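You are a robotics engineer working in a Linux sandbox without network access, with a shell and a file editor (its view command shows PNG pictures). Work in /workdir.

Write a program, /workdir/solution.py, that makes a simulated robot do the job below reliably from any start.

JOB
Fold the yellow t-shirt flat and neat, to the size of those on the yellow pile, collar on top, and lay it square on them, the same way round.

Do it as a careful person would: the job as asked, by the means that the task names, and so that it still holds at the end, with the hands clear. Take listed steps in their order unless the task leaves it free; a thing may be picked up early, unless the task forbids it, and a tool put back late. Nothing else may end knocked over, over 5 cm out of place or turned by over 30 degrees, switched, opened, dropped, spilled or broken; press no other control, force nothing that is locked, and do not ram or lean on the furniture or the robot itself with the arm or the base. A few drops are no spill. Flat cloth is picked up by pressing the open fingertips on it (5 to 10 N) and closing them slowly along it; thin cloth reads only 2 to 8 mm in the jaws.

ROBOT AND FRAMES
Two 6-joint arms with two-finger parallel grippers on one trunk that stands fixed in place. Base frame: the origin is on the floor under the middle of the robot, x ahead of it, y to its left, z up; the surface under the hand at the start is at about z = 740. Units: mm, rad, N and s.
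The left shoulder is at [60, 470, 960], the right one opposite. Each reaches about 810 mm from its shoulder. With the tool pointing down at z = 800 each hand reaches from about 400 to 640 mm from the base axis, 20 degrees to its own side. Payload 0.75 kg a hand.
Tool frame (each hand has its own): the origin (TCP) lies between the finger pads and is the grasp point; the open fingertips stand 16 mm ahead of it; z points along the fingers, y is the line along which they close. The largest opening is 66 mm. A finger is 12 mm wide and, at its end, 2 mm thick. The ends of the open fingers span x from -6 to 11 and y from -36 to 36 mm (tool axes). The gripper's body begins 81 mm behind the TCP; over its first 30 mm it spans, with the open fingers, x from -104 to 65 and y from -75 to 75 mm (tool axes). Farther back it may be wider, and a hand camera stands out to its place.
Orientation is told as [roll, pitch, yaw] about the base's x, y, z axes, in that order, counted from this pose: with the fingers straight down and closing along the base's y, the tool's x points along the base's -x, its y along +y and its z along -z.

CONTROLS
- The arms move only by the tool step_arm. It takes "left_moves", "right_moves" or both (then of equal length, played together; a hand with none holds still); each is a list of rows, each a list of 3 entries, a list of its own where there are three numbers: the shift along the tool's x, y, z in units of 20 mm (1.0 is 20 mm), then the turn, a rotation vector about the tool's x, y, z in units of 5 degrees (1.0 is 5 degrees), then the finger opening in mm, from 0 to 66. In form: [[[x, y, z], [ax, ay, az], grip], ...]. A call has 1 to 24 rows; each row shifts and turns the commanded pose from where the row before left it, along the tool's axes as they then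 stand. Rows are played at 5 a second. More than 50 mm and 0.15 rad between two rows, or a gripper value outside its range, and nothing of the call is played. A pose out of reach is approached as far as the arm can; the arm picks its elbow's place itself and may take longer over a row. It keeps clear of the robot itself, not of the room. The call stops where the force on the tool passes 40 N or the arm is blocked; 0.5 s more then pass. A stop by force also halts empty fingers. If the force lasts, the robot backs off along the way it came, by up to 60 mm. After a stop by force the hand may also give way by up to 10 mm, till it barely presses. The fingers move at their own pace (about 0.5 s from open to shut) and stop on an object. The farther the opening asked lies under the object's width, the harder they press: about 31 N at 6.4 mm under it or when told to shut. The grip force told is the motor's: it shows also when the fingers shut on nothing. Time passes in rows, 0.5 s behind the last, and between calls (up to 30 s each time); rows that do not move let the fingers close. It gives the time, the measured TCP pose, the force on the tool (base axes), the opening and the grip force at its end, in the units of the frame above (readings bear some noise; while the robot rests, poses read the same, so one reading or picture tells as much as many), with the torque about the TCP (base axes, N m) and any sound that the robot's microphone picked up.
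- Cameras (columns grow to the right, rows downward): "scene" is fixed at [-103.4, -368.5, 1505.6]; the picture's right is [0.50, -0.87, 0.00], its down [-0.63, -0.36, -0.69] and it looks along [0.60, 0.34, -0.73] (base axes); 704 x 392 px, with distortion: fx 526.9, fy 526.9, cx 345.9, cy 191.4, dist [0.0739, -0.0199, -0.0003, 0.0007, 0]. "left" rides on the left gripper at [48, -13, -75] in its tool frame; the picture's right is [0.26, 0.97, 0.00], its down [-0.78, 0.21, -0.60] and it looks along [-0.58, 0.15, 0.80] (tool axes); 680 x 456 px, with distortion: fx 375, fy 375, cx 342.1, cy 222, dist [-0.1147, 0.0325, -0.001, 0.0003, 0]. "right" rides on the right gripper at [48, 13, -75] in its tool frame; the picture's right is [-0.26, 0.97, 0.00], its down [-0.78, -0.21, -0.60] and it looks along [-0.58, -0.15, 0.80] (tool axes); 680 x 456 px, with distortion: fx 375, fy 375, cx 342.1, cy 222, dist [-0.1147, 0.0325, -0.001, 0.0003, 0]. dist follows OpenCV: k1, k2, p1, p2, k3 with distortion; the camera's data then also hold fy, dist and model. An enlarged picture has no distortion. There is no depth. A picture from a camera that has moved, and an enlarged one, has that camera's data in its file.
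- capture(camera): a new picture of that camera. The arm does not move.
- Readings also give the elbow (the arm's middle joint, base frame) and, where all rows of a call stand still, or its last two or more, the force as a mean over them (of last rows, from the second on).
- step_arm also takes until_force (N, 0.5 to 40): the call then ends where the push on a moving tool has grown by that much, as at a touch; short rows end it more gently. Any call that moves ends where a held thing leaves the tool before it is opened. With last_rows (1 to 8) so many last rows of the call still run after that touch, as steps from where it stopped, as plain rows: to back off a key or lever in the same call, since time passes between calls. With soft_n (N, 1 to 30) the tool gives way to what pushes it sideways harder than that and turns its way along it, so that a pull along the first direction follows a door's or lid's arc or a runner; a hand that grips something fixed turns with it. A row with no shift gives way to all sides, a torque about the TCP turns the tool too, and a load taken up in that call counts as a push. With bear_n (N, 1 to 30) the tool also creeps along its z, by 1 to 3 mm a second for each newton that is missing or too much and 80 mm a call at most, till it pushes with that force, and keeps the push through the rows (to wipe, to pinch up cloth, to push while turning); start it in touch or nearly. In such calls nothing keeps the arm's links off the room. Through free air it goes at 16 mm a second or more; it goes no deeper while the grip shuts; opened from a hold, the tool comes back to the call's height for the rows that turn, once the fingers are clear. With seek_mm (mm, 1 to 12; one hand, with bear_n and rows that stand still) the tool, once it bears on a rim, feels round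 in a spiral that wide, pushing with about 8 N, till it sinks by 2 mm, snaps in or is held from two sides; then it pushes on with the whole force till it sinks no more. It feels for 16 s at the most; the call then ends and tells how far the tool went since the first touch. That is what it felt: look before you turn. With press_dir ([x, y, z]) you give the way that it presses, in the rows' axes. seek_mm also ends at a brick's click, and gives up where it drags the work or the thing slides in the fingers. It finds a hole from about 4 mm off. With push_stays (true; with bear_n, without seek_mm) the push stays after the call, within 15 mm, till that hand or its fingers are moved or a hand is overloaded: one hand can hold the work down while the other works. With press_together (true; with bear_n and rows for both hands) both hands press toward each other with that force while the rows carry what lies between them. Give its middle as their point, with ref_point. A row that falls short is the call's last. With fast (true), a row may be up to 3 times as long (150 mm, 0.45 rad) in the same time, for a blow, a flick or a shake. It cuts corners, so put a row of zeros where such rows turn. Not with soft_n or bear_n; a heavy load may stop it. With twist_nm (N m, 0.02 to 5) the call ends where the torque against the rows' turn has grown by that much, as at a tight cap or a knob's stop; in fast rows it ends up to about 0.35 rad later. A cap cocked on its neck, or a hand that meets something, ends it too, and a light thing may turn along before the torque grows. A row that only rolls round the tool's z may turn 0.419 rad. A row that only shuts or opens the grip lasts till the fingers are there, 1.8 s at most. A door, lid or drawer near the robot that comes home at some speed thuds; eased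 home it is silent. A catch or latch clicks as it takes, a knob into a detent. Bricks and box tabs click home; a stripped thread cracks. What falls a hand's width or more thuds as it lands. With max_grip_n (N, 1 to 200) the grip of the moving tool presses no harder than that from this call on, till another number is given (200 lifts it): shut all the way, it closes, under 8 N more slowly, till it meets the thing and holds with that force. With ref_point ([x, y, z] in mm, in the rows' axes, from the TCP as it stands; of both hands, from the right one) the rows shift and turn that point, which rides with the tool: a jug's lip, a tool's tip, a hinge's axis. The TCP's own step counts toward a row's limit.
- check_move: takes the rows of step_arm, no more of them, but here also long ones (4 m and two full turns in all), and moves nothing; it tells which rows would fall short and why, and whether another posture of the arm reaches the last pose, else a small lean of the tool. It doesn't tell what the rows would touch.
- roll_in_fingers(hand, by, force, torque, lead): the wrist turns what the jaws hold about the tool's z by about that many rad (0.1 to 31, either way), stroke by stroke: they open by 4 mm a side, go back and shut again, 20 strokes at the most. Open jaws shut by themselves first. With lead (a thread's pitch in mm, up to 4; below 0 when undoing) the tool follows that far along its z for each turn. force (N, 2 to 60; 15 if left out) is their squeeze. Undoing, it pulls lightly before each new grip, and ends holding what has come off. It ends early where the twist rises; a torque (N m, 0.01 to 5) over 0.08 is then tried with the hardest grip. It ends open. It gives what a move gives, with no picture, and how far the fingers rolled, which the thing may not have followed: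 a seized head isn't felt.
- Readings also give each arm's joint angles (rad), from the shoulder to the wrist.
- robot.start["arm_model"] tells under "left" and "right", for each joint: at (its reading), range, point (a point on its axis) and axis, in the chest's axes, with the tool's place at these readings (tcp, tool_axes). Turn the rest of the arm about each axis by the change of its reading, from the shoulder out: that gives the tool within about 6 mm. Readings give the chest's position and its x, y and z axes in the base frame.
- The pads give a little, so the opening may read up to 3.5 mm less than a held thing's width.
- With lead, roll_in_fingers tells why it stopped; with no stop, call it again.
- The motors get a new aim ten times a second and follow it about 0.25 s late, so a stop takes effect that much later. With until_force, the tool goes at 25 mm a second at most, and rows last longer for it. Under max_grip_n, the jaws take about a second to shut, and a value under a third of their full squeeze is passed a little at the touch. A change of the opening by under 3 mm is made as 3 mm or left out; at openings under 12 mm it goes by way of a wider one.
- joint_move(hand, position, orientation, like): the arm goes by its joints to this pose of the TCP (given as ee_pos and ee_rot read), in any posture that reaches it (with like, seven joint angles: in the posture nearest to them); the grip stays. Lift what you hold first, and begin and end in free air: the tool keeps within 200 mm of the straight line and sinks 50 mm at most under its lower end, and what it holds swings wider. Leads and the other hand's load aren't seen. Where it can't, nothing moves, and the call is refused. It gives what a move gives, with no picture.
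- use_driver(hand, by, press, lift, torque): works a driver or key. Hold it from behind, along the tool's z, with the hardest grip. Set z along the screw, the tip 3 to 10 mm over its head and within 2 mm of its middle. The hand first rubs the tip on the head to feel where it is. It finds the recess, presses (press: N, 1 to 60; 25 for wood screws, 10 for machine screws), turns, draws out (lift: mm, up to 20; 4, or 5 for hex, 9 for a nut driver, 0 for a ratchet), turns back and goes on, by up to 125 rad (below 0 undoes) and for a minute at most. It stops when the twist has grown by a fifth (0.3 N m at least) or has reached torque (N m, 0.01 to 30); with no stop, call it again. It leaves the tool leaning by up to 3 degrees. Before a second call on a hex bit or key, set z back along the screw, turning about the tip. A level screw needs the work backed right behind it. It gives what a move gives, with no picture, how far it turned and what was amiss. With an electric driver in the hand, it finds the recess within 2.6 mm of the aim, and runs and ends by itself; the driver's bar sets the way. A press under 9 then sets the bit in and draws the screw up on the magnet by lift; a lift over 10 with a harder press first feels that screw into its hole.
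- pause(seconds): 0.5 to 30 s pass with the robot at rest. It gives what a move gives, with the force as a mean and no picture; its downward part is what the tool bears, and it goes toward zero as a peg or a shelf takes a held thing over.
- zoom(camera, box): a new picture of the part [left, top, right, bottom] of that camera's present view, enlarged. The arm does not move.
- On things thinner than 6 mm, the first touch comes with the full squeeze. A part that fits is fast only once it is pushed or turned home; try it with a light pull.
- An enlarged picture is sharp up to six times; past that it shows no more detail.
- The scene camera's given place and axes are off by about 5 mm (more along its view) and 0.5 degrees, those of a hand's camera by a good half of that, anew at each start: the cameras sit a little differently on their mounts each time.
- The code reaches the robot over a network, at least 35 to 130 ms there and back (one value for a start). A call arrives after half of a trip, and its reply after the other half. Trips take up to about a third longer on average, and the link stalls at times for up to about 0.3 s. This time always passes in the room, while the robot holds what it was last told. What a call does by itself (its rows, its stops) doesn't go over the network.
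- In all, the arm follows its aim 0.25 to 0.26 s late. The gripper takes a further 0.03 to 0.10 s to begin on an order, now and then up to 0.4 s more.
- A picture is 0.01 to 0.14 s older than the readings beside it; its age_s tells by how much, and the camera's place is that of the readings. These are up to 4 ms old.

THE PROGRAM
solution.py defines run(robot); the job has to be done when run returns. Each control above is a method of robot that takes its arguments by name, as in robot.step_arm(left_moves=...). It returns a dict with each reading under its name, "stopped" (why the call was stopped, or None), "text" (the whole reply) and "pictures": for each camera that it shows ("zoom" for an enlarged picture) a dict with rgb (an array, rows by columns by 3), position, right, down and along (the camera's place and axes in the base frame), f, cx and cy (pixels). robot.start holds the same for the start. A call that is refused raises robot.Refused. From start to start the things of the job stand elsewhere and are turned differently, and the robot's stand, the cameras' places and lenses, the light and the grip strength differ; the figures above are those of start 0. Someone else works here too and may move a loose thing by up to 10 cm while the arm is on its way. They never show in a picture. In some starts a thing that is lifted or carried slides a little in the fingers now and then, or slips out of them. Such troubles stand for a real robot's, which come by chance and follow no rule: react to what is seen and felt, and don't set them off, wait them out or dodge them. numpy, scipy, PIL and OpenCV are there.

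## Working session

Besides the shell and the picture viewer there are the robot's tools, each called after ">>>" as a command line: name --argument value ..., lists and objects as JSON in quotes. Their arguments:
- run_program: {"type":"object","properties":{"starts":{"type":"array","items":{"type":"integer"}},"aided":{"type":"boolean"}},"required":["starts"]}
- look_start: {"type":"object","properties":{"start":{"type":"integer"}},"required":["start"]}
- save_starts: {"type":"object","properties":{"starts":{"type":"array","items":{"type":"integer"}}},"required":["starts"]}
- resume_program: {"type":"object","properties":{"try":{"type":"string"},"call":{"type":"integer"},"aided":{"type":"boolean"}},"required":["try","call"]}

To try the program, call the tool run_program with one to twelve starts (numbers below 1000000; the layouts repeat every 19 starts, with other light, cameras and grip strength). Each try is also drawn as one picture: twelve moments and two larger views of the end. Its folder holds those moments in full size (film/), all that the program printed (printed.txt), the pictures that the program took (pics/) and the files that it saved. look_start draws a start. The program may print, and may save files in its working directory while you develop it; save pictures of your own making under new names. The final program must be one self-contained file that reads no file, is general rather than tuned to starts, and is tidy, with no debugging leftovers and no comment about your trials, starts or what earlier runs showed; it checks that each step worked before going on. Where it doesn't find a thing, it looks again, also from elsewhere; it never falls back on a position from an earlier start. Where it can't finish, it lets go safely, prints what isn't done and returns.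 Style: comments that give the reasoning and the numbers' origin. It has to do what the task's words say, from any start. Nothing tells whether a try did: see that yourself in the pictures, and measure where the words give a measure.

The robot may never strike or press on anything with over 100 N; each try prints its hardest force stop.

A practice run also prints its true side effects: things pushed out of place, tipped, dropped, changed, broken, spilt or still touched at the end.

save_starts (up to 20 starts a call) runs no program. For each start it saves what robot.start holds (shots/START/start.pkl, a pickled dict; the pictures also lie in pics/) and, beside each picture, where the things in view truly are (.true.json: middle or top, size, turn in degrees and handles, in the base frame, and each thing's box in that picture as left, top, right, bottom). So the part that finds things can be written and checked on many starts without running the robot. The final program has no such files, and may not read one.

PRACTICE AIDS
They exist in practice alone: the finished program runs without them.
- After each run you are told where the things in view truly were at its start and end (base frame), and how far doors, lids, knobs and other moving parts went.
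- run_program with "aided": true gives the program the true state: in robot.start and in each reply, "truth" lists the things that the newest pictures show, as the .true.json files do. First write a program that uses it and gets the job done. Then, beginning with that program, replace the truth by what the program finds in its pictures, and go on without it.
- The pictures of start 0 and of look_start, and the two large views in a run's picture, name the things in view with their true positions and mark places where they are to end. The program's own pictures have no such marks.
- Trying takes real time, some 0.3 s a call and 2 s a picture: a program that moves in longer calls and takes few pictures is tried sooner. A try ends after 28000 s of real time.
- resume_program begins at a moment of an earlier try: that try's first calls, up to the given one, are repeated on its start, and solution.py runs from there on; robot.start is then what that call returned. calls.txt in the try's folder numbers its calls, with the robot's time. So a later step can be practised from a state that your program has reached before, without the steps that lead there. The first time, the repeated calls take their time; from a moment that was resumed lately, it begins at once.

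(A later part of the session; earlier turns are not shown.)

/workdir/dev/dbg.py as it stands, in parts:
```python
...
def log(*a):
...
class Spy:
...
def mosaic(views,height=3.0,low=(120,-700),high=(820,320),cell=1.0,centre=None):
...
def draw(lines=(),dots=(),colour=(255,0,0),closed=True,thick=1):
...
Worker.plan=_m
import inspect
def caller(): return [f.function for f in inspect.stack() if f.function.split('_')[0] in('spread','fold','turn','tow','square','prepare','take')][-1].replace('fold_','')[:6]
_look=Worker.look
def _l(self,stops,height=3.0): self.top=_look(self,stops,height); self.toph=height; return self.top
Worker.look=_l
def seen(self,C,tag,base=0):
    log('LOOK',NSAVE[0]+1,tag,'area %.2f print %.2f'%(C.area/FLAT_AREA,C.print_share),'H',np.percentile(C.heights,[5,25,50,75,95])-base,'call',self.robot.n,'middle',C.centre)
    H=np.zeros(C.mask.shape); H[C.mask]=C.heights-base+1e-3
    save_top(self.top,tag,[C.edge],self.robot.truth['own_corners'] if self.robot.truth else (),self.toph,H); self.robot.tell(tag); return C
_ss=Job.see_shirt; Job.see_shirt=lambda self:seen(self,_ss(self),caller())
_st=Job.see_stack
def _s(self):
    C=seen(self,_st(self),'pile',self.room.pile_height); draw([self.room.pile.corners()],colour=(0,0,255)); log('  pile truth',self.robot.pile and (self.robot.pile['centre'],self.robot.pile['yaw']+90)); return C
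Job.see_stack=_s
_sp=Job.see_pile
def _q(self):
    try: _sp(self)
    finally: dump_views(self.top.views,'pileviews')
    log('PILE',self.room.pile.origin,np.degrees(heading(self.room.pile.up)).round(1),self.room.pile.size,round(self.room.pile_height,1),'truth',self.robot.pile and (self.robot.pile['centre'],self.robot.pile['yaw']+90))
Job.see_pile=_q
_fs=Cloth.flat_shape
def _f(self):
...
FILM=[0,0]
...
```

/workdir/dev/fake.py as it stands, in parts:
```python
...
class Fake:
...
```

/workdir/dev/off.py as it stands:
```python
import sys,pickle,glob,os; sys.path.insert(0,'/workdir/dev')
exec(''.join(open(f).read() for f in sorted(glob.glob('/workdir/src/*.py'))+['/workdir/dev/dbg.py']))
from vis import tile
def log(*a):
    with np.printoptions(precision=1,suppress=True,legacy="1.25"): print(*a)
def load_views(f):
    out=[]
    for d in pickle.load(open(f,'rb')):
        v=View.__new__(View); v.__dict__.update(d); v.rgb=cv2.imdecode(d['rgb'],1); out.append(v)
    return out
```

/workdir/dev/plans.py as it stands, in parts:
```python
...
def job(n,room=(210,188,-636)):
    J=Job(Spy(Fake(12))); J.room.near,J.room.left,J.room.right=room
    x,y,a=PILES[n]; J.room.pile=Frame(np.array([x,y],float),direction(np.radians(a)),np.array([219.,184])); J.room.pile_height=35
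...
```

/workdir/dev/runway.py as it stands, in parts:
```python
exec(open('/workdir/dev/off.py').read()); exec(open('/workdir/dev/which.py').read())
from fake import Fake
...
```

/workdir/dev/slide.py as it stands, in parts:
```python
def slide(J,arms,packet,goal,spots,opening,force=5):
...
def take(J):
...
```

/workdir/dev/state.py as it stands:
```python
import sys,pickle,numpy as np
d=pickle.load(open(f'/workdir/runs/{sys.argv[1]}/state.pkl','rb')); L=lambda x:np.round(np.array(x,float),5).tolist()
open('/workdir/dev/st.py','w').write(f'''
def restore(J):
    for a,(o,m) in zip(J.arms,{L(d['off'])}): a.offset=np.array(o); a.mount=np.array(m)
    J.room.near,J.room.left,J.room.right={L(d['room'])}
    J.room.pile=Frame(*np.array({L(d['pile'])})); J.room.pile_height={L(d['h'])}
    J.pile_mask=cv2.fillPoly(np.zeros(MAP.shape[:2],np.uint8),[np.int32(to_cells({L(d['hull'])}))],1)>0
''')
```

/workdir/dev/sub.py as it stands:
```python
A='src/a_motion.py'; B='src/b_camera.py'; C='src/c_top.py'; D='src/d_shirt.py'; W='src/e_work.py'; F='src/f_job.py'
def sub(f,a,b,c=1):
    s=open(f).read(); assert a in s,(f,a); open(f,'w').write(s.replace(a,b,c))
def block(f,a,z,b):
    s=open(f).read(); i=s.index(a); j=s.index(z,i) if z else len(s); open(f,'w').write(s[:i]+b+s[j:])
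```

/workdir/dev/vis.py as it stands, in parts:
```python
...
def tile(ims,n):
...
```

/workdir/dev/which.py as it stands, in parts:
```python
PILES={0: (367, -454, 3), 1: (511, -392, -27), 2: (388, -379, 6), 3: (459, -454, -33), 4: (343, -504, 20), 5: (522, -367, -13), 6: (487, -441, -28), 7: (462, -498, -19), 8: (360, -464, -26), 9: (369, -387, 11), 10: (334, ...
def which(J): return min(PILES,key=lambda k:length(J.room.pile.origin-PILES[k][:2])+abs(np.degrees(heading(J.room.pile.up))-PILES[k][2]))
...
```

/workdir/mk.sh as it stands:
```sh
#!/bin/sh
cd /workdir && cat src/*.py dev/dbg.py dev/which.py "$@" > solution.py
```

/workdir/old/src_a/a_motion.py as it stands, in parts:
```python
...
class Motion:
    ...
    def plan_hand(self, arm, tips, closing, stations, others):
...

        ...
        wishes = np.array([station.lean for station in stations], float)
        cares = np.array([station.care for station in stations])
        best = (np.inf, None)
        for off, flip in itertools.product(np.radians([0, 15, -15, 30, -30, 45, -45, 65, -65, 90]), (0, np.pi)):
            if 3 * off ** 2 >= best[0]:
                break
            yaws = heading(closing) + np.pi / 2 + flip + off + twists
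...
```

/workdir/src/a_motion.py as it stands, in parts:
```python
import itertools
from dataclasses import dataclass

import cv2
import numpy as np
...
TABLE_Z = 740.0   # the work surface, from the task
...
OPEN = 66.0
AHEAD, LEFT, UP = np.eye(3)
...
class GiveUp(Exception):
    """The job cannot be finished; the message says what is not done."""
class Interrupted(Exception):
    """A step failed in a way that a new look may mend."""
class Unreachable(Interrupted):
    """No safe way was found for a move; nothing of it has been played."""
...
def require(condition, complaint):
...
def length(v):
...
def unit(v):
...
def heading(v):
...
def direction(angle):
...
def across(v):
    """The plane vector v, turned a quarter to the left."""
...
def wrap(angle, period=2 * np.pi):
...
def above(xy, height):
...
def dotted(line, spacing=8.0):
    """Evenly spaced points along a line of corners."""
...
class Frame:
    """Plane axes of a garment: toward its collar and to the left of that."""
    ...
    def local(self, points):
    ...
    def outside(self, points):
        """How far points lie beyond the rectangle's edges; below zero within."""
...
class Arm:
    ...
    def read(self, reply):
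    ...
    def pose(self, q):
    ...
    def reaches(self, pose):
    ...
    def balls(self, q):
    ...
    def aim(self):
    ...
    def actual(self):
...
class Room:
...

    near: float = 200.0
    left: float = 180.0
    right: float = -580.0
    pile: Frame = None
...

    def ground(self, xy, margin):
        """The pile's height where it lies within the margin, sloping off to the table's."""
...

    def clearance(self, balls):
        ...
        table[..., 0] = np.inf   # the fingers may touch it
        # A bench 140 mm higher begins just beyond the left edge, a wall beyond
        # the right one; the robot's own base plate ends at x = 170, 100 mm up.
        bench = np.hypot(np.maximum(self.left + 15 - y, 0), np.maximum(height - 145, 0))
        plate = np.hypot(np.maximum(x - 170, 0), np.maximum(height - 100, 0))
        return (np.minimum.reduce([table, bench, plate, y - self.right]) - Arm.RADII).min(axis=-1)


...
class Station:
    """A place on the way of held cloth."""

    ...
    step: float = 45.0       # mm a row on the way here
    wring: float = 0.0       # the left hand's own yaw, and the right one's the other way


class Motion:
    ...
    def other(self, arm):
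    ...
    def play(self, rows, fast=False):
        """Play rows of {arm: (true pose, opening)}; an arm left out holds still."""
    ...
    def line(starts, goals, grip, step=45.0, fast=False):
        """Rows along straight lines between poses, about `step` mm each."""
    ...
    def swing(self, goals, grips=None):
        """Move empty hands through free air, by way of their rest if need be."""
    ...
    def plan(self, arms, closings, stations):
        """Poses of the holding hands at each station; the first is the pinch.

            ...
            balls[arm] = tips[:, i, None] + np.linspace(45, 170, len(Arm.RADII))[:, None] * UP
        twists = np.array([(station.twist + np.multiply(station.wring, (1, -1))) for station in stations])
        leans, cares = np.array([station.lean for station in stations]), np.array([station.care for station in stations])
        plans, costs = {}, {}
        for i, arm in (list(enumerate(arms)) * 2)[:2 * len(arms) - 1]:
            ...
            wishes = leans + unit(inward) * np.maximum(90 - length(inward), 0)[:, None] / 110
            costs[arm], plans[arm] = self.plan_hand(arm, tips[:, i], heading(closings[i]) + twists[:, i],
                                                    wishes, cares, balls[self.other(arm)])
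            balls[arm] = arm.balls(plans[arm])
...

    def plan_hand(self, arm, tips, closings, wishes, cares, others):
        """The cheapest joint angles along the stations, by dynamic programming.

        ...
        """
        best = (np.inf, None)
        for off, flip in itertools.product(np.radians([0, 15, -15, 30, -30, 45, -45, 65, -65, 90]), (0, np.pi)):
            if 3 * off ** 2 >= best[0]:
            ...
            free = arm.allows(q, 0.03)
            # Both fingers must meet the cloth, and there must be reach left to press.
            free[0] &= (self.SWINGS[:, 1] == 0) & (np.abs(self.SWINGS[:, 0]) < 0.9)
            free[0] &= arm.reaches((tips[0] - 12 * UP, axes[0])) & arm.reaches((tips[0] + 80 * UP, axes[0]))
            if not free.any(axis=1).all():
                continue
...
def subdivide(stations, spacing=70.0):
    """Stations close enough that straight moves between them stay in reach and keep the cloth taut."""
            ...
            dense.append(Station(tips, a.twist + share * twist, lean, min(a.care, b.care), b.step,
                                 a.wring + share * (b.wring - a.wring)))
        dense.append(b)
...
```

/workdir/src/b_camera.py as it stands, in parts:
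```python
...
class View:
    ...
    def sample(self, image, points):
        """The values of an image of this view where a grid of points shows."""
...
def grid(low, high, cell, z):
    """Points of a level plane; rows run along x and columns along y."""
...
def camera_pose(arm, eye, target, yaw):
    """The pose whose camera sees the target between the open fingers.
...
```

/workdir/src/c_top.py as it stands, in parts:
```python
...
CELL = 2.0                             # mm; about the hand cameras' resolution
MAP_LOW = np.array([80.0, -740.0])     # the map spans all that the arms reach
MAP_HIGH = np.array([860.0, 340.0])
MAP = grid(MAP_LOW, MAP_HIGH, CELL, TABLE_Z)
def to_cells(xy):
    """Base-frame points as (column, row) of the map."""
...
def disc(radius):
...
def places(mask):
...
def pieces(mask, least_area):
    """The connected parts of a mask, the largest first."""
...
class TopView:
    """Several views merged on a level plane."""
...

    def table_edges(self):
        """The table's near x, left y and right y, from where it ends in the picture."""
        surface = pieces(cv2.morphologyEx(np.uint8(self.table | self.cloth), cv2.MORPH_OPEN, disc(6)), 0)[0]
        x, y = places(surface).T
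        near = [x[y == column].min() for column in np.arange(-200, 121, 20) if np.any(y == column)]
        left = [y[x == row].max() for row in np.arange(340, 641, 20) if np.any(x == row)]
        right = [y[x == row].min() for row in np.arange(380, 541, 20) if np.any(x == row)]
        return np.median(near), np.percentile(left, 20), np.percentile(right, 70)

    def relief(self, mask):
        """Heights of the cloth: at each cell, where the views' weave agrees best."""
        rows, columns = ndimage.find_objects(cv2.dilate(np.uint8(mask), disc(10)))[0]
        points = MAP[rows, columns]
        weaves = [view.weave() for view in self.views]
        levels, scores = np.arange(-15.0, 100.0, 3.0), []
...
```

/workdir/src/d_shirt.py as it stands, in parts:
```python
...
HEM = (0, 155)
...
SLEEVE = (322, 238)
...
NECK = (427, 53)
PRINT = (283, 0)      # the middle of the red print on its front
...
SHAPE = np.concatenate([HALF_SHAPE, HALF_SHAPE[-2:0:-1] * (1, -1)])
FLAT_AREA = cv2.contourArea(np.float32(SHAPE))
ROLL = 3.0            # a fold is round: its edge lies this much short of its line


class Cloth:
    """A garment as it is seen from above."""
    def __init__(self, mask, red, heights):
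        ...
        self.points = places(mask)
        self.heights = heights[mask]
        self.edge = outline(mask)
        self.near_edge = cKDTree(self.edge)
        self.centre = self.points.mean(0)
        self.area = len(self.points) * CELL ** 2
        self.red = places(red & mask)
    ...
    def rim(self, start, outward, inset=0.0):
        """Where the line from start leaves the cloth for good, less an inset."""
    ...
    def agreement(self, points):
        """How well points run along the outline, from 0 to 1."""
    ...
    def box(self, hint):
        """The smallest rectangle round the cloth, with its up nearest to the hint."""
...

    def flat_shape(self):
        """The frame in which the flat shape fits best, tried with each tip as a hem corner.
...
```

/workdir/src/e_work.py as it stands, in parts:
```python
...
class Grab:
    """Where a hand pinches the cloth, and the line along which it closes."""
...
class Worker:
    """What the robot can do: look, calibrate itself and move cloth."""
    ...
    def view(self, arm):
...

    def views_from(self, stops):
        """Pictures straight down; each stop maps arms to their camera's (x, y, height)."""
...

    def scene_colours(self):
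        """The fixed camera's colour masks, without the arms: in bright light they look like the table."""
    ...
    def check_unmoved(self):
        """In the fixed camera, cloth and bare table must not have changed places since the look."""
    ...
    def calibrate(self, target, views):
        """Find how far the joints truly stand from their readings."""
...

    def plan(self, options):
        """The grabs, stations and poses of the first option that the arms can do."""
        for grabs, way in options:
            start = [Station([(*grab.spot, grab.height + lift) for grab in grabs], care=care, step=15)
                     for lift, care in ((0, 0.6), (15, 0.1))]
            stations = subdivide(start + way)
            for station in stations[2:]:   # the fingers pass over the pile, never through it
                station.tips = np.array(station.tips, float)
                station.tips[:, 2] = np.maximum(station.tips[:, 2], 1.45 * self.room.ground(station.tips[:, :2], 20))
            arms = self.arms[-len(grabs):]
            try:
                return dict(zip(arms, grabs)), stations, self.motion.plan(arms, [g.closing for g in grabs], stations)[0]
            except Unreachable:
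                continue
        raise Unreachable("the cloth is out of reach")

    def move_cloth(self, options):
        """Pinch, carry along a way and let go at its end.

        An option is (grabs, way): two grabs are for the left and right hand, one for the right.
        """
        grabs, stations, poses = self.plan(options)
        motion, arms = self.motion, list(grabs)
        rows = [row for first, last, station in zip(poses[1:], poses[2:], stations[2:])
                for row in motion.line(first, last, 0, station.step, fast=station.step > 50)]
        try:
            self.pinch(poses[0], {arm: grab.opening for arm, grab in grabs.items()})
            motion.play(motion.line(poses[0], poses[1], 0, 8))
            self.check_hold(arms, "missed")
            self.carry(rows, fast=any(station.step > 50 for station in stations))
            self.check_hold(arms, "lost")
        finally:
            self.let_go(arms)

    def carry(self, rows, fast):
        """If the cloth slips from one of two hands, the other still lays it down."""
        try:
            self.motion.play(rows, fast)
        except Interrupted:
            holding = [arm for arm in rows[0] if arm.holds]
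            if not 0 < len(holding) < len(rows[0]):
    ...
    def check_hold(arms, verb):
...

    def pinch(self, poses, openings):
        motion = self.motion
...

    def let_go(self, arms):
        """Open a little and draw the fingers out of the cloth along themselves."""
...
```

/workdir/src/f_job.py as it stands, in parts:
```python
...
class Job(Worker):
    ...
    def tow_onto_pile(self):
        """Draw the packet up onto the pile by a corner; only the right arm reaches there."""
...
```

View /workdir/pics/a.jpg

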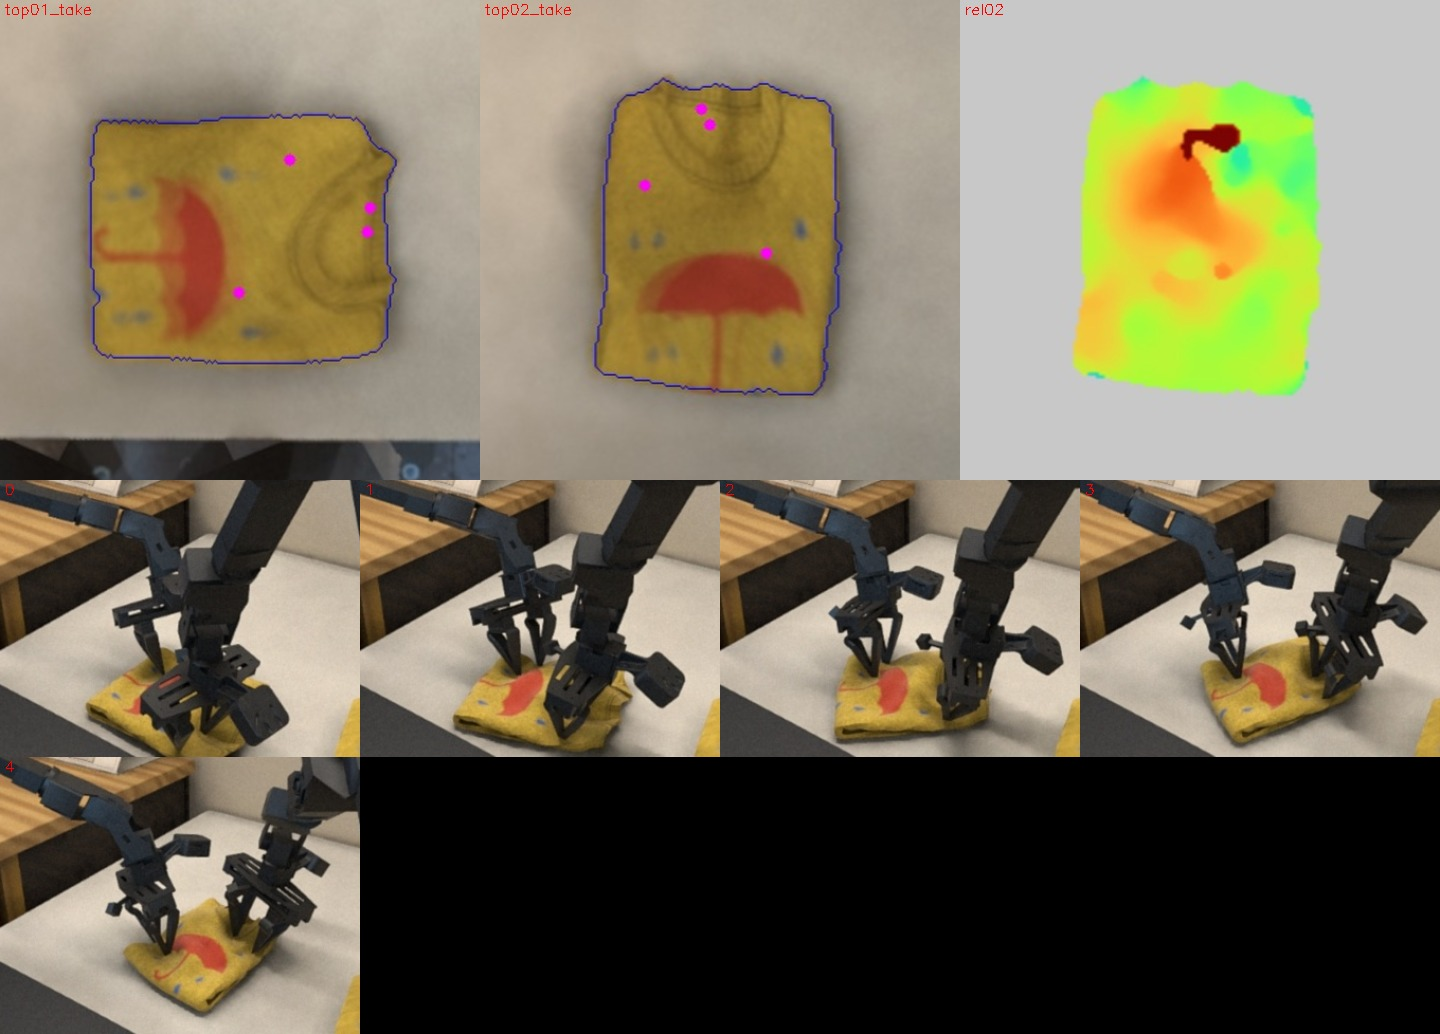

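```bash
cd /workdir && cat > /tmp/r.py <<'E'
def go(J):
    s,p=take(J)
    slide(J,[J.right],p,Frame(np.array([585.,-150]),direction(0.1)),[(0,0)],64)
    FILM[0]=6; J.tow_onto_pile(); J.see_stack() if 0 else None
    def square(): J.see_stack()
    square()
E
./mk.sh dev/st.py dev/h1.py dev/slide.py /tmp/r.py
```

```text
(no output)
```

>>> resume_program --try "030_start2" --call 164 --aided true

```text
start 2: the program ran to its end; ended at 264 s after 57 calls; force stops 0; side effects: none; picture: runs/032_start2/film.png
truly, at the start (base frame, mm): yellow t-shirt middle [464.0, -106.0, 762.0], its own corners (two of the hem, then the upper outer ends) [[418.0, -136.0, 743.0], [467.0, -100.0, 742.0], [505.0, -163.0, 741.0], [404.0, 2.0, 742.0]], the middle of its top edge [505.0, -65.0, 742.0], 22% lying open; folded yellow t-shirt middle [388.0, -379.0, 771.0], turned -84.0 degrees
truly, at the end (base frame, mm): yellow t-shirt middle [378.0, -386.0, 794.0], its own corners (two of the hem, then the upper outer ends) [[474.0, -359.0, 792.0], [474.0, -367.0, 788.0], [414.0, -327.0, 799.0], [391.0, -424.0, 790.0]], the middle of its top edge [484.0, -370.0, 791.0], 25% lying open; folded yellow t-shirt middle [388.0, -379.0, 771.0], turned -84.0 degrees; folded yellow t-shirt middle [390.0, -384.0, 750.0], turned -86.0 degrees
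```

```bash
cd /workdir && python3 dev/show.py "" 200,100,640,392
```

```text
032_start2
LOOK 1 take area 0.26 print 0.85 H [17.6 23.2 26.2 28.8 33.2] call 7 middle [351.4 -81.7]
  PACKET [352. -84.] -90.0 [216. 176.]
  plan cost 0.55 cpu 0.1 [('r', 'off', 0.0, 'z0', array([ 0., -0.]), 'z1', array([0.1, 0.1]))] to [[585, -150, 8]]
  #9 rows 2 t 220.9 real 19 | l at [ 368  406 1164] err [-2  6  4] F [ 4 -1  3] w 65.9 | r at [357 -87 785] err [ 5 -3  2] F [1 0 2] w 65.9
LOOK 2 tow_on area 0.26 print 1.02 H [19.4 24.1 26.8 29.6 33.7] call 30 middle [ 573.  -135.7]
  RECT the packet [ 574.8 -134.9] 7.0 [220.2 173.5] bulges [2.1 2.  1.5] fill 0.94
  TOW end -1 cost 0.29838953268261703 hitch [-94.7 -65.2]
  plan cost 0.16 cpu 0.2 [('r', 'off', 0.0, 'z0', array([0., 0.]), 'z1', array([-0., -0.]))] to [[303, -459, 56]]
MOVE [('r', array([ 488.3, -210.7]), -128.0)]
  #32 rows 2 t 240.5 real 150 | l at [ 368  406 1164] err [-2  6  4] F [ 5 -1  4] w 65.9 | r at [ 491 -211  772] err [ 3 -1  7] F [1 1 2] w 45.7
  #36 rows 2 t 245.2 real 202 | l at [ 368  406 1164] err [-2  6  4] F [3 0 4] w 65.9 | r at [ 487 -212  750] err [-1 -1 -5] F [2 0 0] w 7.2
  #45 rows 2 t 253.6 real 297 | l at [ 367  406 1164] err [-3  6  4] F [ 2 -1  2] w 65.9 | r at [ 306 -458  797] err [2 1 1] F [ 6  1 -3] w 6.8
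LOOK 3 pile area 0.28 print 1.04 H [21.8 26.9 29.3 32.9 36.7] call 57 middle [ 384.6 -385.9]
  pile truth ([388.0, -379.0, 771.0], 6.0)
```

View /workdir/pics/a.jpg

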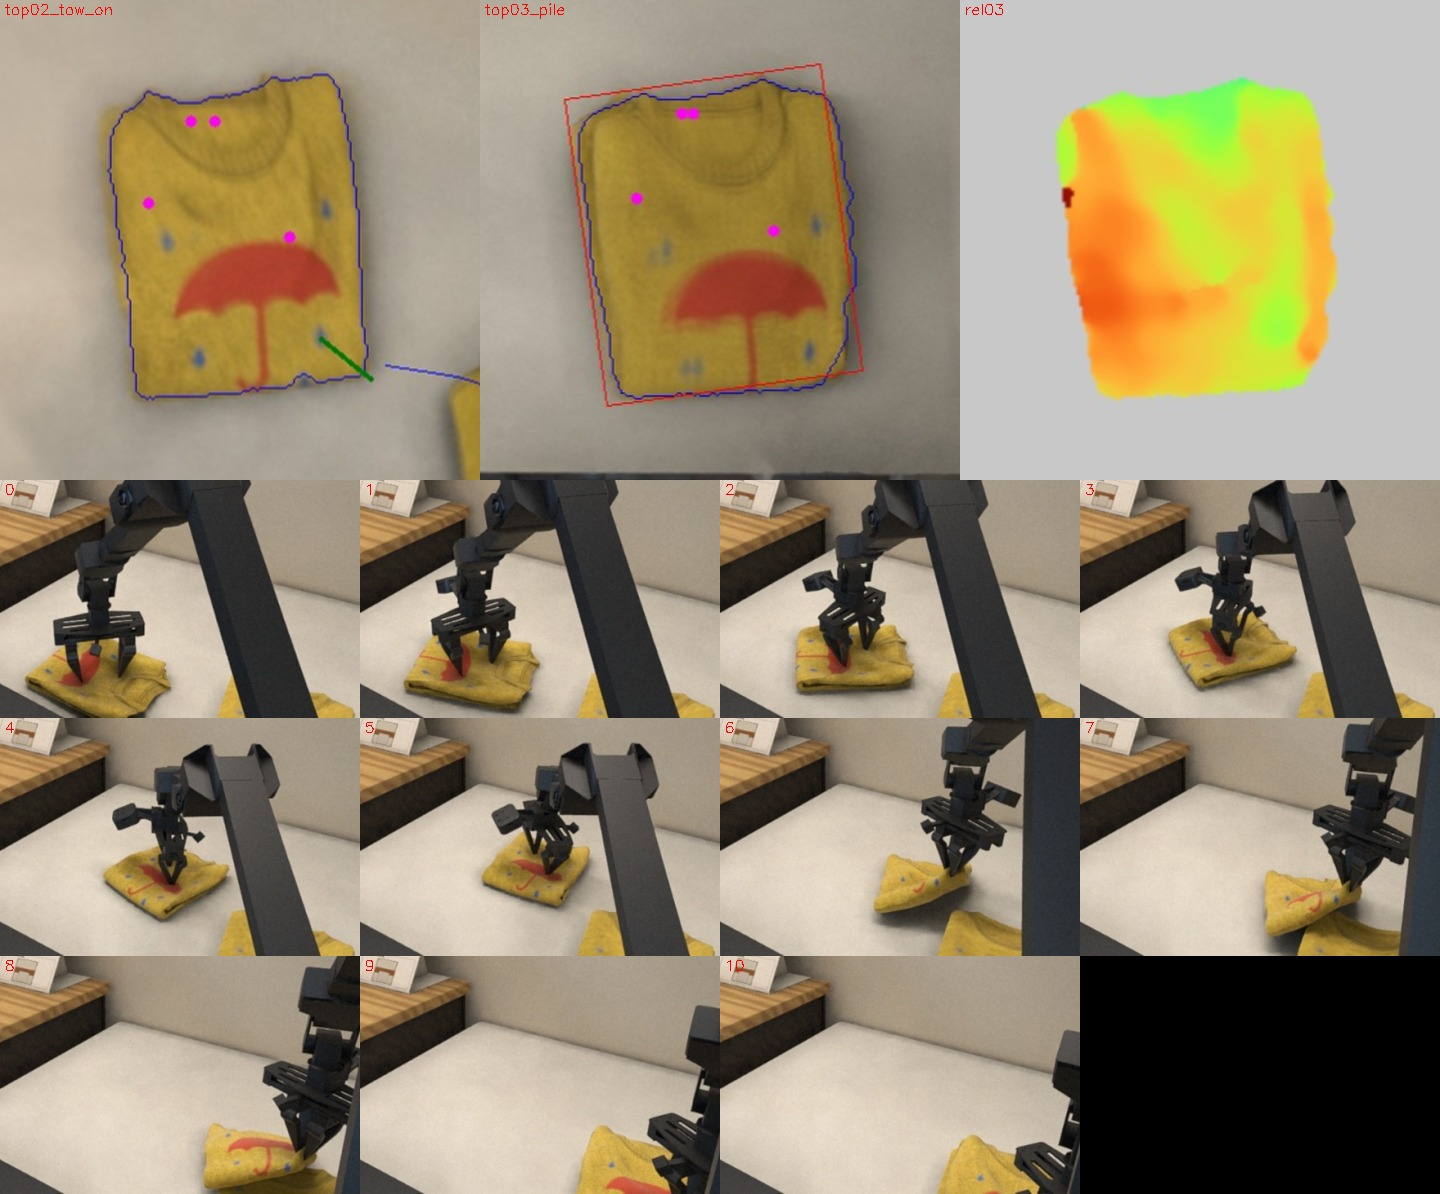

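```bash
cd /workdir && cat > /tmp/t.py <<'E'
exec(open('/workdir/dev/off.py').read())
ims=[]
for n in (0,1,2,3,4,5,6,7,12,13,14,15):
    r=f'runs/024_start{n}/'; vs=load_views(r+'views01.pkl')+load_views(r+'pileviews.pkl')
    m=mosaic(vs,0,(100,-800),(1100,400),3.0)[::-1,::-1,::-1].copy()
    for x in (700,800,900,1000): cv2.line(m,(0,(1100-x)//3),(12,(1100-x)//3),(0,0,255),1); cv2.putText(m,str(x),(14,(1100-x)//3+4),0,0.35,(0,0,255),1)
    ims.append(cv2.putText(m,str(n),(360,14),0,0.5,(0,0,255),1))
cv2.imwrite('pics/a.jpg',tile(ims,4))
E
python3 /tmp/t.py; cat dev/runway.py | head -5
```

```text
exec(open('/workdir/dev/off.py').read()); exec(open('/workdir/dev/which.py').read())
from fake import Fake
ims=[]; ROOMS={0:(174,240),12:(178,244),13:(214,242),14:(256,188),15:(210,240),1:(206,242),2:(170,194),3:(174,188),4:(210,240),5:(210,240),6:(182,188),7:(176,188)}
for n,(x,y,a) in PILES.items():
    J=Job(Fake(n)); J.room.pile=Frame(np.array([x,y],float),direction(np.radians(a)),np.array([229.,189])); J.room.pile_height=42
```

View /workdir/pics/a.jpg

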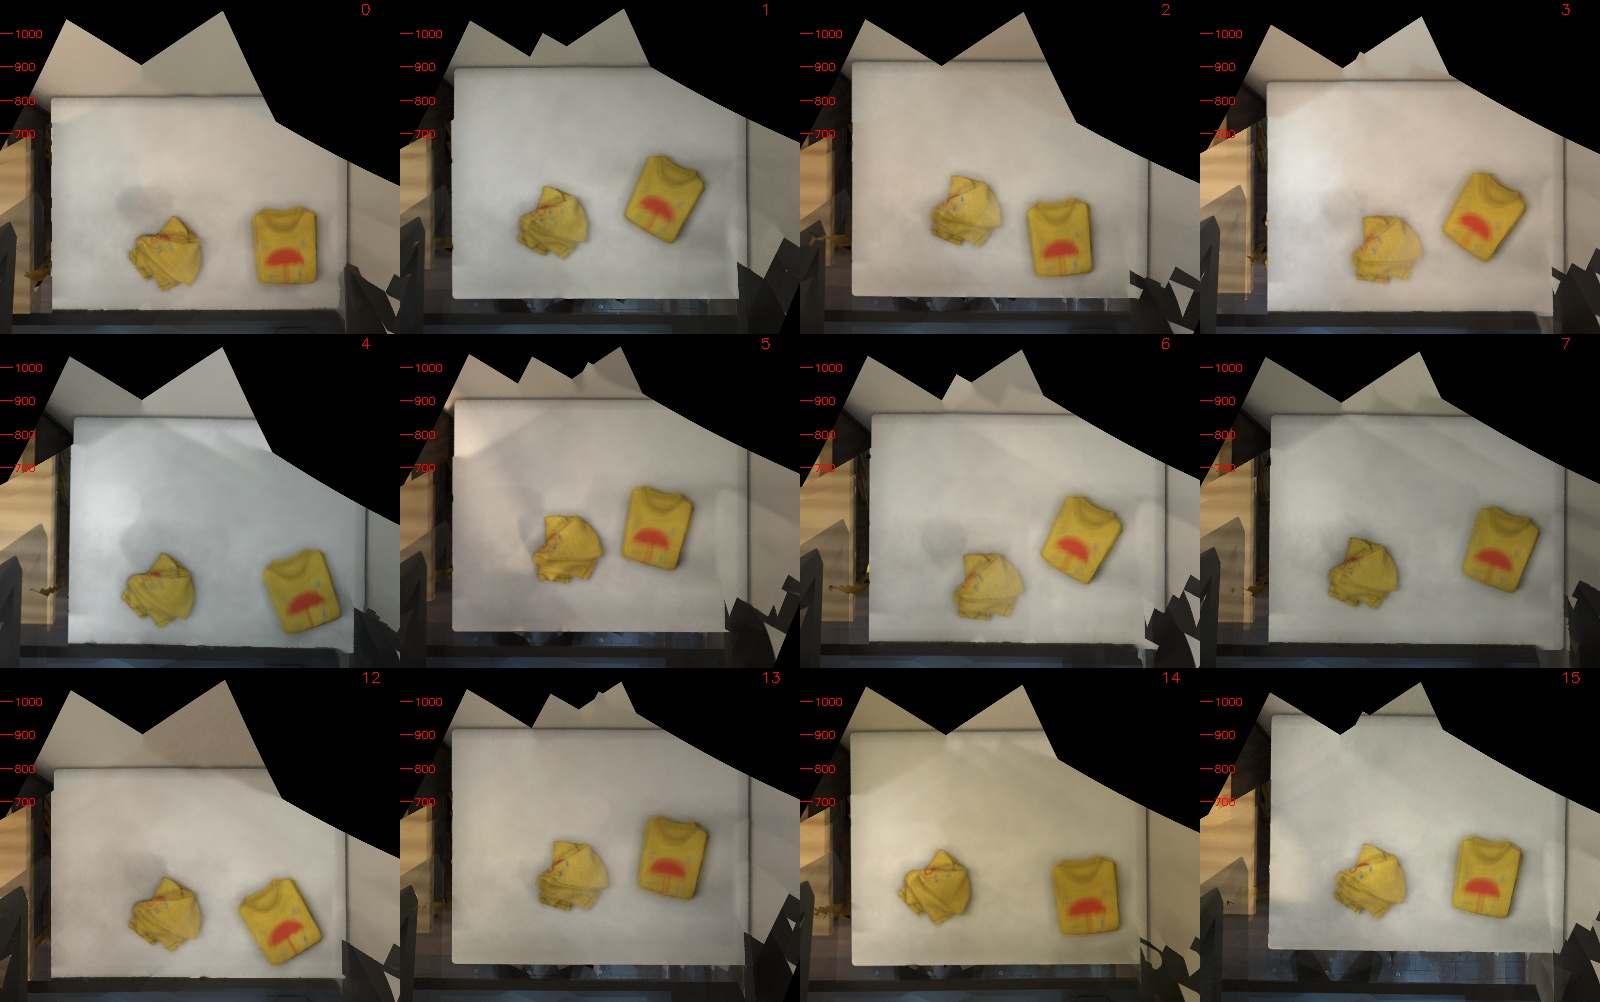

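```bash
cd /workdir && grep -l "moved since" runs/*/printed.txt runs/*/log.txt; grep -h "Looking again" runs/0[12]*/printed.txt | sort | uniq -c; grep -H "INTERRUPTED" runs/02*/log.txt | cut -c1-160; for n in 0 1 2 3 4 5 6 7 12 13 14 15; do grep -h "^PILE" runs/024_start$n/log.txt | tail -1; done; cat shots/2/pics/*right.true.json | head -c 1500; for n in 0 1 2 3 4 5 6 7 12 13 14 15; do echo $n $(grep -c "^MOVE" runs/024_start$n/log.txt) $(grep -h "^     >" runs/024_start$n/log.txt runs/023_start$n/log.txt | cut -c1-70| sort | uniq -c); done
```

```text
runs/023_start15/log.txt
      1 Looking again: stopped in row 1 (right hand): the held thing left the tool; the commanded pose is now the measured one.
      1 Looking again: stopped in row 2 (right hand): the held thing left the tool; the commanded pose is now the measured one.
      1 Looking again: stopped in row 5 (left hand): the force on the tool passed its limit at 40 N (the readings are from after the stop); the commanded pose is now the measured one.
runs/023_start15/log.txt:INTERRUPTED fold_second_side something was moved since the last look
runs/023_start15/log.txt:INTERRUPTED fold_second_side something was moved since the last look
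runs/023_start15/log.txt:INTERRUPTED fold_second_side something was moved since the last look
runs/024_start0/log.txt:INTERRUPTED square_up the right hand missed the cloth
runs/024_start0/log.txt:INTERRUPTED square_up the right hand missed the cloth
runs/024_start0/log.txt:INTERRUPTED square_up the right hand missed the cloth
runs/024_start15/log.txt:INTERRUPTED square_up the right hand missed the cloth
runs/024_start15/log.txt:INTERRUPTED square_up the right hand missed the cloth
runs/024_start15/log.txt:INTERRUPTED square_up the right hand missed the cloth
runs/024_start3/log.txt:INTERRUPTED square_up the right hand missed the cloth
runs/024_start3/log.txt:INTERRUPTED square_up the right hand missed the cloth
runs/024_start3/log.txt:INTERRUPTED square_up the right hand missed the cloth
runs/024_start4/log.txt:INTERRUPTED turn_over a pose was out of reach
PILE [ 363.9 -454.4] 2.9 [217.4 182. ] 33.7 truth ([367.0, -454.0, 771.0], 3.0)
PILE [ 507.5 -391.6] -25.9 [217.2 182.6] 32.6 truth ([511.0, -392.0, 771.0], -27.0)
PILE [ 388.8 -381.3] 7.8 [217.2 180.9] 36.5 truth ([388.0, -379.0, 771.0], 6.0)
PILE [ 453.7 -450.4] -33.0 [217.6 183.5] 38.0 truth ([459.0, -454.0, 771.0], -33.0)
PILE [ 330.8 -507.7] 20.6 [217.5 183.1] 36.3 truth ([343.0, -504.0, 771.0], 20.0)
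PILE [ 520.5 -368.9] -12.3 [218.1 183. ] 33.3 truth ([522.0, -367.0, 771.0], -13.0)
PILE [ 487.5 -442.7] -27.6 [216.6 183.7] 35.3 truth ([487.0, -441.0, 771.0], -28.0)
PILE [ 458.2 -499.2] -19.6 [217.2 182.5] 34.5 truth ([462.0, -498.0, 771.0], -19.0)
PILE [ 345.8 -440.5] 33.0 [218.4 181. ] 34.0 truth ([346.0, -441.0, 771.0], 31.0)
PILE [ 533.4 -415.1] -10.3 [218.4 182.3] 39.0 truth ([529.0, -413.0, 771.0], -11.0)
PILE [ 417.5 -458.8] 7.3 [218.7 181.6] 36.8 truth ([413.0, -460.0, 771.0], 6.0)
PILE [ 475.2 -457.8] -8.8 [217.6 181.7] 34.5 truth ([484.0, -454.0, 771.0], -9.0)
{"time_s": 0.0, "things": [{"name": "yellow t-shirt", "centre": [464.0, -106.0, 762.0], "corners": [[565.0, -60.0, 750.0], [393.0, 2.0, 745.0], [357.0, -138.0, 755.0], [481.0, -200.0, 756.0]], "top_z": 805.0, "own_corners": [[418.0, -136.0, 743.0], [467.0, -100.0, 742.0], [505.0, -163.0, 741.0], [404.0, 2.0, 742.0]], "lies_open": 0.22, "neck": [505.0, -65.0, 742.0], "box": [437, -27, 699, 123]}, {"name": "folded yellow t-shirt", "centre": [388.0, -379.0, 771.0], "size": [189.0, 229.0, 21.0], "yaw": -84.0, "tilt": 0, "foot_top_z": [761.0, 782.0], "box": [50, -28, 361, 175]}]}0 13 1 > stopped in row 5 (left hand): the force on the tool passed its 131 > stops so far: 1, the hardest at 40 N
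1 11 1 > stopped in row 2 (right hand): the held thing left the tool; th
2 9
3 11
4 11 1 > left hand out of reach, approached as far as the arm can: row 1
5 5
6 11 1 > stopped in row 1 (right hand): the held thing left the tool; th
7 7
12 8
13 8
14 9
15 11
```

```bash
cd /workdir && grep "#" runs/032*/log.txt | sed 's/| l at[^|]*//' | sed -n 3,24p; python3 - <<'E'
exec(open('/workdir/dev/off.py').read())
for n in (0,1,2,3,4,5,6,7,12,13,14,15):
    vs=load_views(f'runs/024_start{n}/views01.pkl')
    pts=grid((720,-260),(1020,160),2.0,TABLE_Z)
    acc=[]
    for v in vs:
        g=v.sample(np.float32(v.rgb).mean(2),pts)
        closed=cv2.morphologyEx(g,cv2.MORPH_CLOSE,np.ones((11,1)))
        acc.append(((closed-g)/(closed+1)).sum(1))
    s=np.sum(acc,0); i=s.argmax(); o=s.copy(); o[max(i-8,0):i+9]=0
    print(n,pts[i,0,0],s[i].round(1),o.max().round(1))
E
```

```text
  #8 rows 8 t 219.9 real 17 | r at [357 -87 830] err [ 5 -2  2] F [0 1 2] w 65.9
  #9 rows 2 t 220.9 real 19 | r at [357 -87 785] err [ 5 -3  2] F [1 0 2] w 65.9
  #10 rows 3 t 222.6 real 33 | r at [352 -84 752] err [ 4 -3  4] F [-1 -2  5] w 63.0
  #11 rows 1 t 223.3 real 41 | r at [352 -84 751] err [ 4 -3  6] F [-2 -4  8] w 63.0
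  #13 rows 3 t 224.6 real 56 | r at [389 -90 751] err [-5  4  6] F [-8 -4  7] w 62.6
  #15 rows 3 t 225.9 real 71 | r at [ 435 -102  751] err [-5  5  6] F [-8 -4  7] w 62.6
  #17 rows 3 t 227.3 real 88 | r at [ 484 -114  751] err [-4  6  6] F [-6 -2  6] w 62.6
  #19 rows 3 t 228.5 real 105 | r at [ 529 -127  751] err [-5  7  6] F [-11  -6   8] w 62.6
  #21 rows 3 t 229.8 real 120 | r at [ 574 -130  755] err [-7 17 10] F [-4  2 11] w 62.6
  #23 rows 4 t 231.3 real 133 | r at [ 577 -150  815] err [ -3  -4 -18] F [ 0  0 -4] w 62.6
  #24 rows 8 t 233.5 real 135 | r at [ 493 -167 1131] err [  0   2 -12] F [ 2  2 -2] w 65.9
  #27 rows 4 t 235.1 real 139 | r at [ 411 -222 1151] err [ 1  0 -5] F [7 8 5] w 65.9
  #31 rows 11 t 239.5 real 149 | r at [ 491 -211  825] err [ 3 -1  5] F [-1  0  2] w 45.7
  #32 rows 2 t 240.5 real 150 | r at [ 491 -211  772] err [ 3 -1  7] F [1 1 2] w 45.7
  #34 rows 3 t 242.0 real 160 | r at [ 491 -212  748] err [ 6 -2 15] F [-7 -5 18] w 45.0
  #35 rows 8 t 244.2 real 188 | r at [ 495 -206  748] err [10  4 13] F [ 0  0 10] w 7.9
  #36 rows 2 t 245.2 real 202 | r at [ 487 -212  750] err [-1 -1 -5] F [2 0 0] w 7.2
  #37 rows 6 t 246.9 real 220 | r at [ 480 -267  834] err [ 0 -2 -9] F [ 8  4 -3] w 6.8
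  #39 rows 6 t 248.8 real 238 | r at [ 460 -334  844] err [ 0  0 -7] F [ 7  3 -3] w 6.8
  #41 rows 6 t 250.7 real 261 | r at [ 413 -393  847] err [ 0  1 -4] F [ 6  2 -2] w 6.8
  #43 rows 6 t 252.6 real 285 | r at [ 336 -443  817] err [1 1 0] F [ 6  0 -2] w 6.8
  #45 rows 2 t 253.6 real 297 | r at [ 306 -458  797] err [2 1 1] F [ 6  1 -3] w 6.8
0 812.0 179.9 17.4
1 904.0 60.9 17.2
2 918.0 61.7 16.6
3 858.0 117.6 12.4
4 852.0 126.5 15.1
5 906.0 69.4 18.0
6 864.0 114.1 14.0
7 860.0 115.3 8.8
12 802.0 194.2 17.6
13 920.0 62.3 14.1
14 912.0 63.5 16.6
15 960.0 35.1 10.8
```

```bash
cd /workdir && python3 - <<'E'
exec(open('dev/sub.py').read())
# ---- motion
sub(A,'''    near: float = 200.0
''','''    near: float = 200.0
    far: float = 800.0
''')
sub(A,'''        # A bench 140 mm higher begins just beyond the left edge, a wall beyond
        # the right one; the robot's own base plate ends at x = 170, 100 mm up.''','''        # A bench 140 mm higher begins just beyond the left edge, walls beyond the far
        # and the right one; the robot's own base plate ends at x = 170, 100 mm up.''')
sub(A,'[table, bench, plate, y - self.right]','[table, bench, plate, self.far - x, y - self.right]')
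sub(A,'''    wring: float = 0.0       # the left hand's own yaw, and the right one's the other way
''','''    wring: float = 0.0       # the left hand's own yaw, and the right one's the other way
    pressing: bool = False   # both fingertips stand on the cloth
''')
block(A,'        twists = np.array([(station.twist','        plans, costs =','''        twists = np.array([station.twist + station.wring * np.array([1, -1]) for station in stations])
        leans = np.array([station.lean for station in stations])
''')
sub(A,'''self.plan_hand(arm, tips[:, i], heading(closings[i]) + twists[:, i],
                                                    wishes, cares, balls[self.other(arm)])''','''self.plan_hand(arm, stations, tips[:, i], heading(closings[i]) + twists[:, i],
                                                    wishes, balls[self.other(arm)])''')
sub(A,'def plan_hand(self, arm, tips, closings, wishes, cares, others):','def plan_hand(self, arm, stations, tips, closings, wishes, others):')
sub(A,'''        best = (np.inf, None)
        for off''','''        cares = np.array([station.care for station in stations])
        pressing = np.array([station.pressing for station in stations])
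        level = (self.SWINGS[:, 1] == 0) & (np.abs(self.SWINGS[:, 0]) < 0.9)
        best = (np.inf, None)
        for off''')
block(A,'            # Both fingers must meet','            if not free.any','''            # There must be reach left to press, and to come and go from above.
            for lift in (-12, 80):
                free[pressing] &= level & arm.reaches((tips[pressing, None] + lift * UP, axes[pressing]))
''')
sub(A,'a.wring + share * (b.wring - a.wring)))','a.wring + share * (b.wring - a.wring), a.pressing and b.pressing))')
# ---- top
block(C,'    def table_edges','    def relief','''    def table_edges(self):
        """The table's near and far x and its left and right y, from where it ends in the pictures."""
        surface = pieces(cv2.morphologyEx(np.uint8(self.table | self.cloth), cv2.MORPH_OPEN, disc(6)), 0)[0]
        x, y = places(surface).T
        near = [x[y == column].min() for column in np.arange(-200, 121, 20) if np.any(y == column)]
        left = [y[x == row].max() for row in np.arange(340, 641, 20) if np.any(x == row)]
        right = [y[x == row].min() for row in np.arange(380, 541, 20) if np.any(x == row)]
        # The far wall may be as pale as the table, but the gap between them is a dark line.
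        points = grid((700, -260), (1020, 160), CELL, TABLE_Z)
        darkness = sum(cv2.morphologyEx(view.sample(np.float32(view.rgb).mean(2), points), cv2.MORPH_BLACKHAT,
                                        np.ones((11, 1))).sum(1) for view in self.views)
        return np.median(near), points[darkness.argmax(), 0, 0], np.percentile(left, 20), np.percentile(right, 70)

''')
sub(C,'MAP_HIGH = np.array([860.0, 340.0])','MAP_HIGH = np.array([940.0, 340.0])')
# ---- worker
block(W,'    def views_from','    def scene_colours','''    def views_from(self, stops, target=None):
        """Pictures of a target, or else straight down; each stop maps arms to their camera's (x, y, height)."""
        views = []
        for stop in stops:
            poses = {arm: camera_pose(arm, above((x, y), height),
                                      above((x, y - 15 * arm.side) if target is None else target, 0),
                                      np.pi + 0.25 * arm.side) for arm, (x, y, height) in stop.items()}
            self.motion.swing({arm: poses.get(arm) or arm.rest for arm in self.arms}, dict.fromkeys(self.arms, OPEN))
            views += [self.view(arm) for arm in stop]
        return views

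    def look(self, stops, target=None, height=3.0):
        top = TopView(self.views_from(stops, target), height)
        self.scene = self.scene_colours()
        return top

    def look_closely(self, spot, height):
        """A place in the right arm's half of the table, seen by its camera from four sides."""
        middle = np.clip(spot, (380, self.room.right + 210), (560, -150))
        eyes = middle + [(70, 90), (70, -60), (-60, -60), (-60, 90)]
        return self.look([{self.right: (x, y, 440)} for x, y in eyes], spot, height)

''')
block(W,'    def plan(self, options)','    def carry','''    def plan(self, options):
        """The grabs, stations and poses of the first option that the arms can do.

        An option is (grabs, way): two grabs are for the left and right hand, one for the right.
        """
        for grabs, way in options:
            start = [Station([(*grab.spot, grab.height) for grab in grabs], care=0.6, pressing=True)]
            if not way[0].pressing:
                start.append(Station([(*grab.spot, grab.height + 15) for grab in grabs]))
            stations = subdivide(start + way)
            for station in stations[2:]:   # the fingers pass over the pile, never through it
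                station.tips = np.array(station.tips, float)
                station.tips[:, 2] = np.maximum(station.tips[:, 2], 1.45 * self.room.ground(station.tips[:, :2], 20))
            arms = self.arms[-len(grabs):]
            try:
                return dict(zip(arms, grabs)), stations, self.motion.plan(arms, [g.closing for g in grabs], stations)[0]
            except Unreachable:
                continue
        raise Unreachable("the cloth is out of reach")

    def move_cloth(self, options):
        """Pinch, carry along a way and let go at its end."""
        grabs, stations, poses = self.plan(options)
        motion, arms = self.motion, list(grabs)
        rows = [row for first, last, station in zip(poses[1:], poses[2:], stations[2:])
                for row in motion.line(first, last, 0, station.step, fast=station.step > 50)]
        self.approach(poses[0], grabs)
        try:
            self.press(poses[0])
            self.close_slowly(arms)
            motion.play(motion.line(poses[0], poses[1], 0, 8))
            self.check_hold(arms, "missed")
            self.carry(rows, fast=any(station.step > 50 for station in stations))
            self.check_hold(arms, "lost")
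        finally:
            self.let_go(arms)

    def slide_cloth(self, options):
        """Slide folded cloth under the right hand's open fingertips.

        Its layers grip each other better than the table, so it moves as one piece.
        """
        grabs, _, poses = self.plan(options)
        motion, arm = self.motion, self.right
        self.approach(poses[0], grabs)
        try:
            self.press(poses[0])
            depth = (arm.aim[0] - poses[0][arm][0]) * UP
            poses = [{arm: (pose[arm][0] + depth, pose[arm][1])} for pose in poses]
            motion.play([row for first, last in zip(poses, poses[1:]) for row in motion.line(first, last, arm.grip, 20)])
        finally:
            motion.play([{arm: ((arm.aim[0] + lift * UP, arm.aim[1]), arm.grip)} for lift in (10, 25, 50, 90)])

''')
block(W,'    def pinch','    def let_go','''    def approach(self, poses, grabs):
        goals = {arm: (poses[arm][0] + 80 * UP, poses[arm][1]) if arm in poses else arm.rest for arm in self.arms}
        self.motion.swing(goals, {arm: grab.opening for arm, grab in grabs.items()})

    def press(self, poses):
        """Set the open fingertips on the cloth with the task's 5 to 10 N."""
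        trim = dict.fromkeys(poses, 0)

        def lower(*heights):
            self.motion.play([{arm: ((tip + trim[arm] + height * UP, axes), arm.grip)
                               for arm, (tip, axes) in poses.items()} for height in heights])

        lower(50, 25)
        self.check_unmoved()
        trim = {arm: arm.aim[0] - arm.actual[0] for arm in poses}   # what friction holds back
        friction = {arm: arm.force[2] for arm in poses}
        lower(12, 4, 0)
        for _ in range(5):
            light = [arm for arm in poses if arm.force[2] - friction[arm] < 5]
            if not light:
                break
            trim.update({arm: trim[arm] - 2.5 * UP for arm in light})
            lower(0)

    def close_slowly(self, arms):
        """In six steps, nodding by a millimetre: a row that stood quite still would wait for the fingers."""
        steps = [(-(i % 2), 1 - i / 6) for i in range(1, 7)] + [(1, 0), (2, 0)]
        self.motion.play([{arm: ((arm.aim[0] + nod * UP, arm.aim[1]), share * arm.grip) for arm in arms}
                          for nod, share in steps])

''')
# ---- cloth
sub(D,'''        self.heights = heights[mask]
''','''        self.heights = heights[mask]
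        # The print shows no weave, so heights on it are guesses.
        woven = heights[mask & (cv2.dilate(np.uint8(red), disc(6)) == 0)]
        self.lump = np.ptp(np.percentile(woven, [50, 96])) if len(woven) else np.inf
''')
E
cat > src/f_job.py <<'E'


# ----------------------------------------------------------------- the job

VAR = dict(d=16, inset=14, opening=40, wring=2.3, taut=5, glide=50, side_h=(395, 375), lax=0)


def tip_grab(cloth, tip, depth=14):
    inward = cloth.inward(tip)
    return Grab(tip + depth * inward, across(inward))


def towing(start, goal, hitch):
    """The frames that a packet passes from start to goal, towed by its point `hitch`.

    Sliding on its whole underside, it trails like a cart whose axle lies
    behind its middle by (radius of gyration) squared over the hitch's distance.
    """
    axle = -hitch * (start.size @ start.size / 12) / (hitch @ hitch)
    first, last = start.place(axle), goal.place(axle)
    distance = length(last - first)   # the longer handle at the goal makes the last stretch the straightest
    controls = np.array([first, first + 0.3 * distance * unit(start.way(hitch)),
                         last - 0.45 * distance * unit(goal.way(hitch)), last])
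    curve, shares = BPoly(controls[:, None], [0, 1]), np.linspace(0, 1, 13)
    ups = direction(heading(curve(shares, 1)) - heading(hitch))
    return [Frame(point - Frame(point, up).way(axle), up, start.size) for point, up in zip(curve(shares), ups)]


def check_rectangle(cloth, box, size, name):
    """The task's measures, less 3 mm for the cameras: size within 25 mm, nothing sticking out by 15."""
    up, left = box.axes
    bulges = []
    for outward, along, (depth, breadth) in ((left, up, box.size[::-1]), (-left, up, box.size[::-1]),
                                             (-up, left, box.size)):
        rims = [cloth.rim(box.origin + share * breadth * along, outward) for share in np.linspace(-0.35, 0.35, 9)]
        bulges.append(depth / 2 - np.median((rims - box.origin) @ outward))
    log("  RECT", name, box.origin, np.degrees(heading(box.up)).round(), box.size, "bulges", np.array(bulges),
        "fill", round(cloth.area / np.prod(box.size), 2), "lump", round(cloth.lump, 1),
        "print", box.local(cloth.red.mean(0)) - (box.size[0] / 2, 0) if len(cloth.red) else "")
    require(np.all(np.abs(box.size - size) < 22 + VAR["lax"]), f"{name} is not of the right size")
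    require(max(bulges) < 14 + VAR["lax"], f"something sticks out of {name}")


class Job(Worker):
    """The steps of the job. Each one first checks that the shirt lies as it needs it."""

    def __init__(self, robot):
        super().__init__(robot)
        # Four views of the table's middle, so that the fingers hide nothing.
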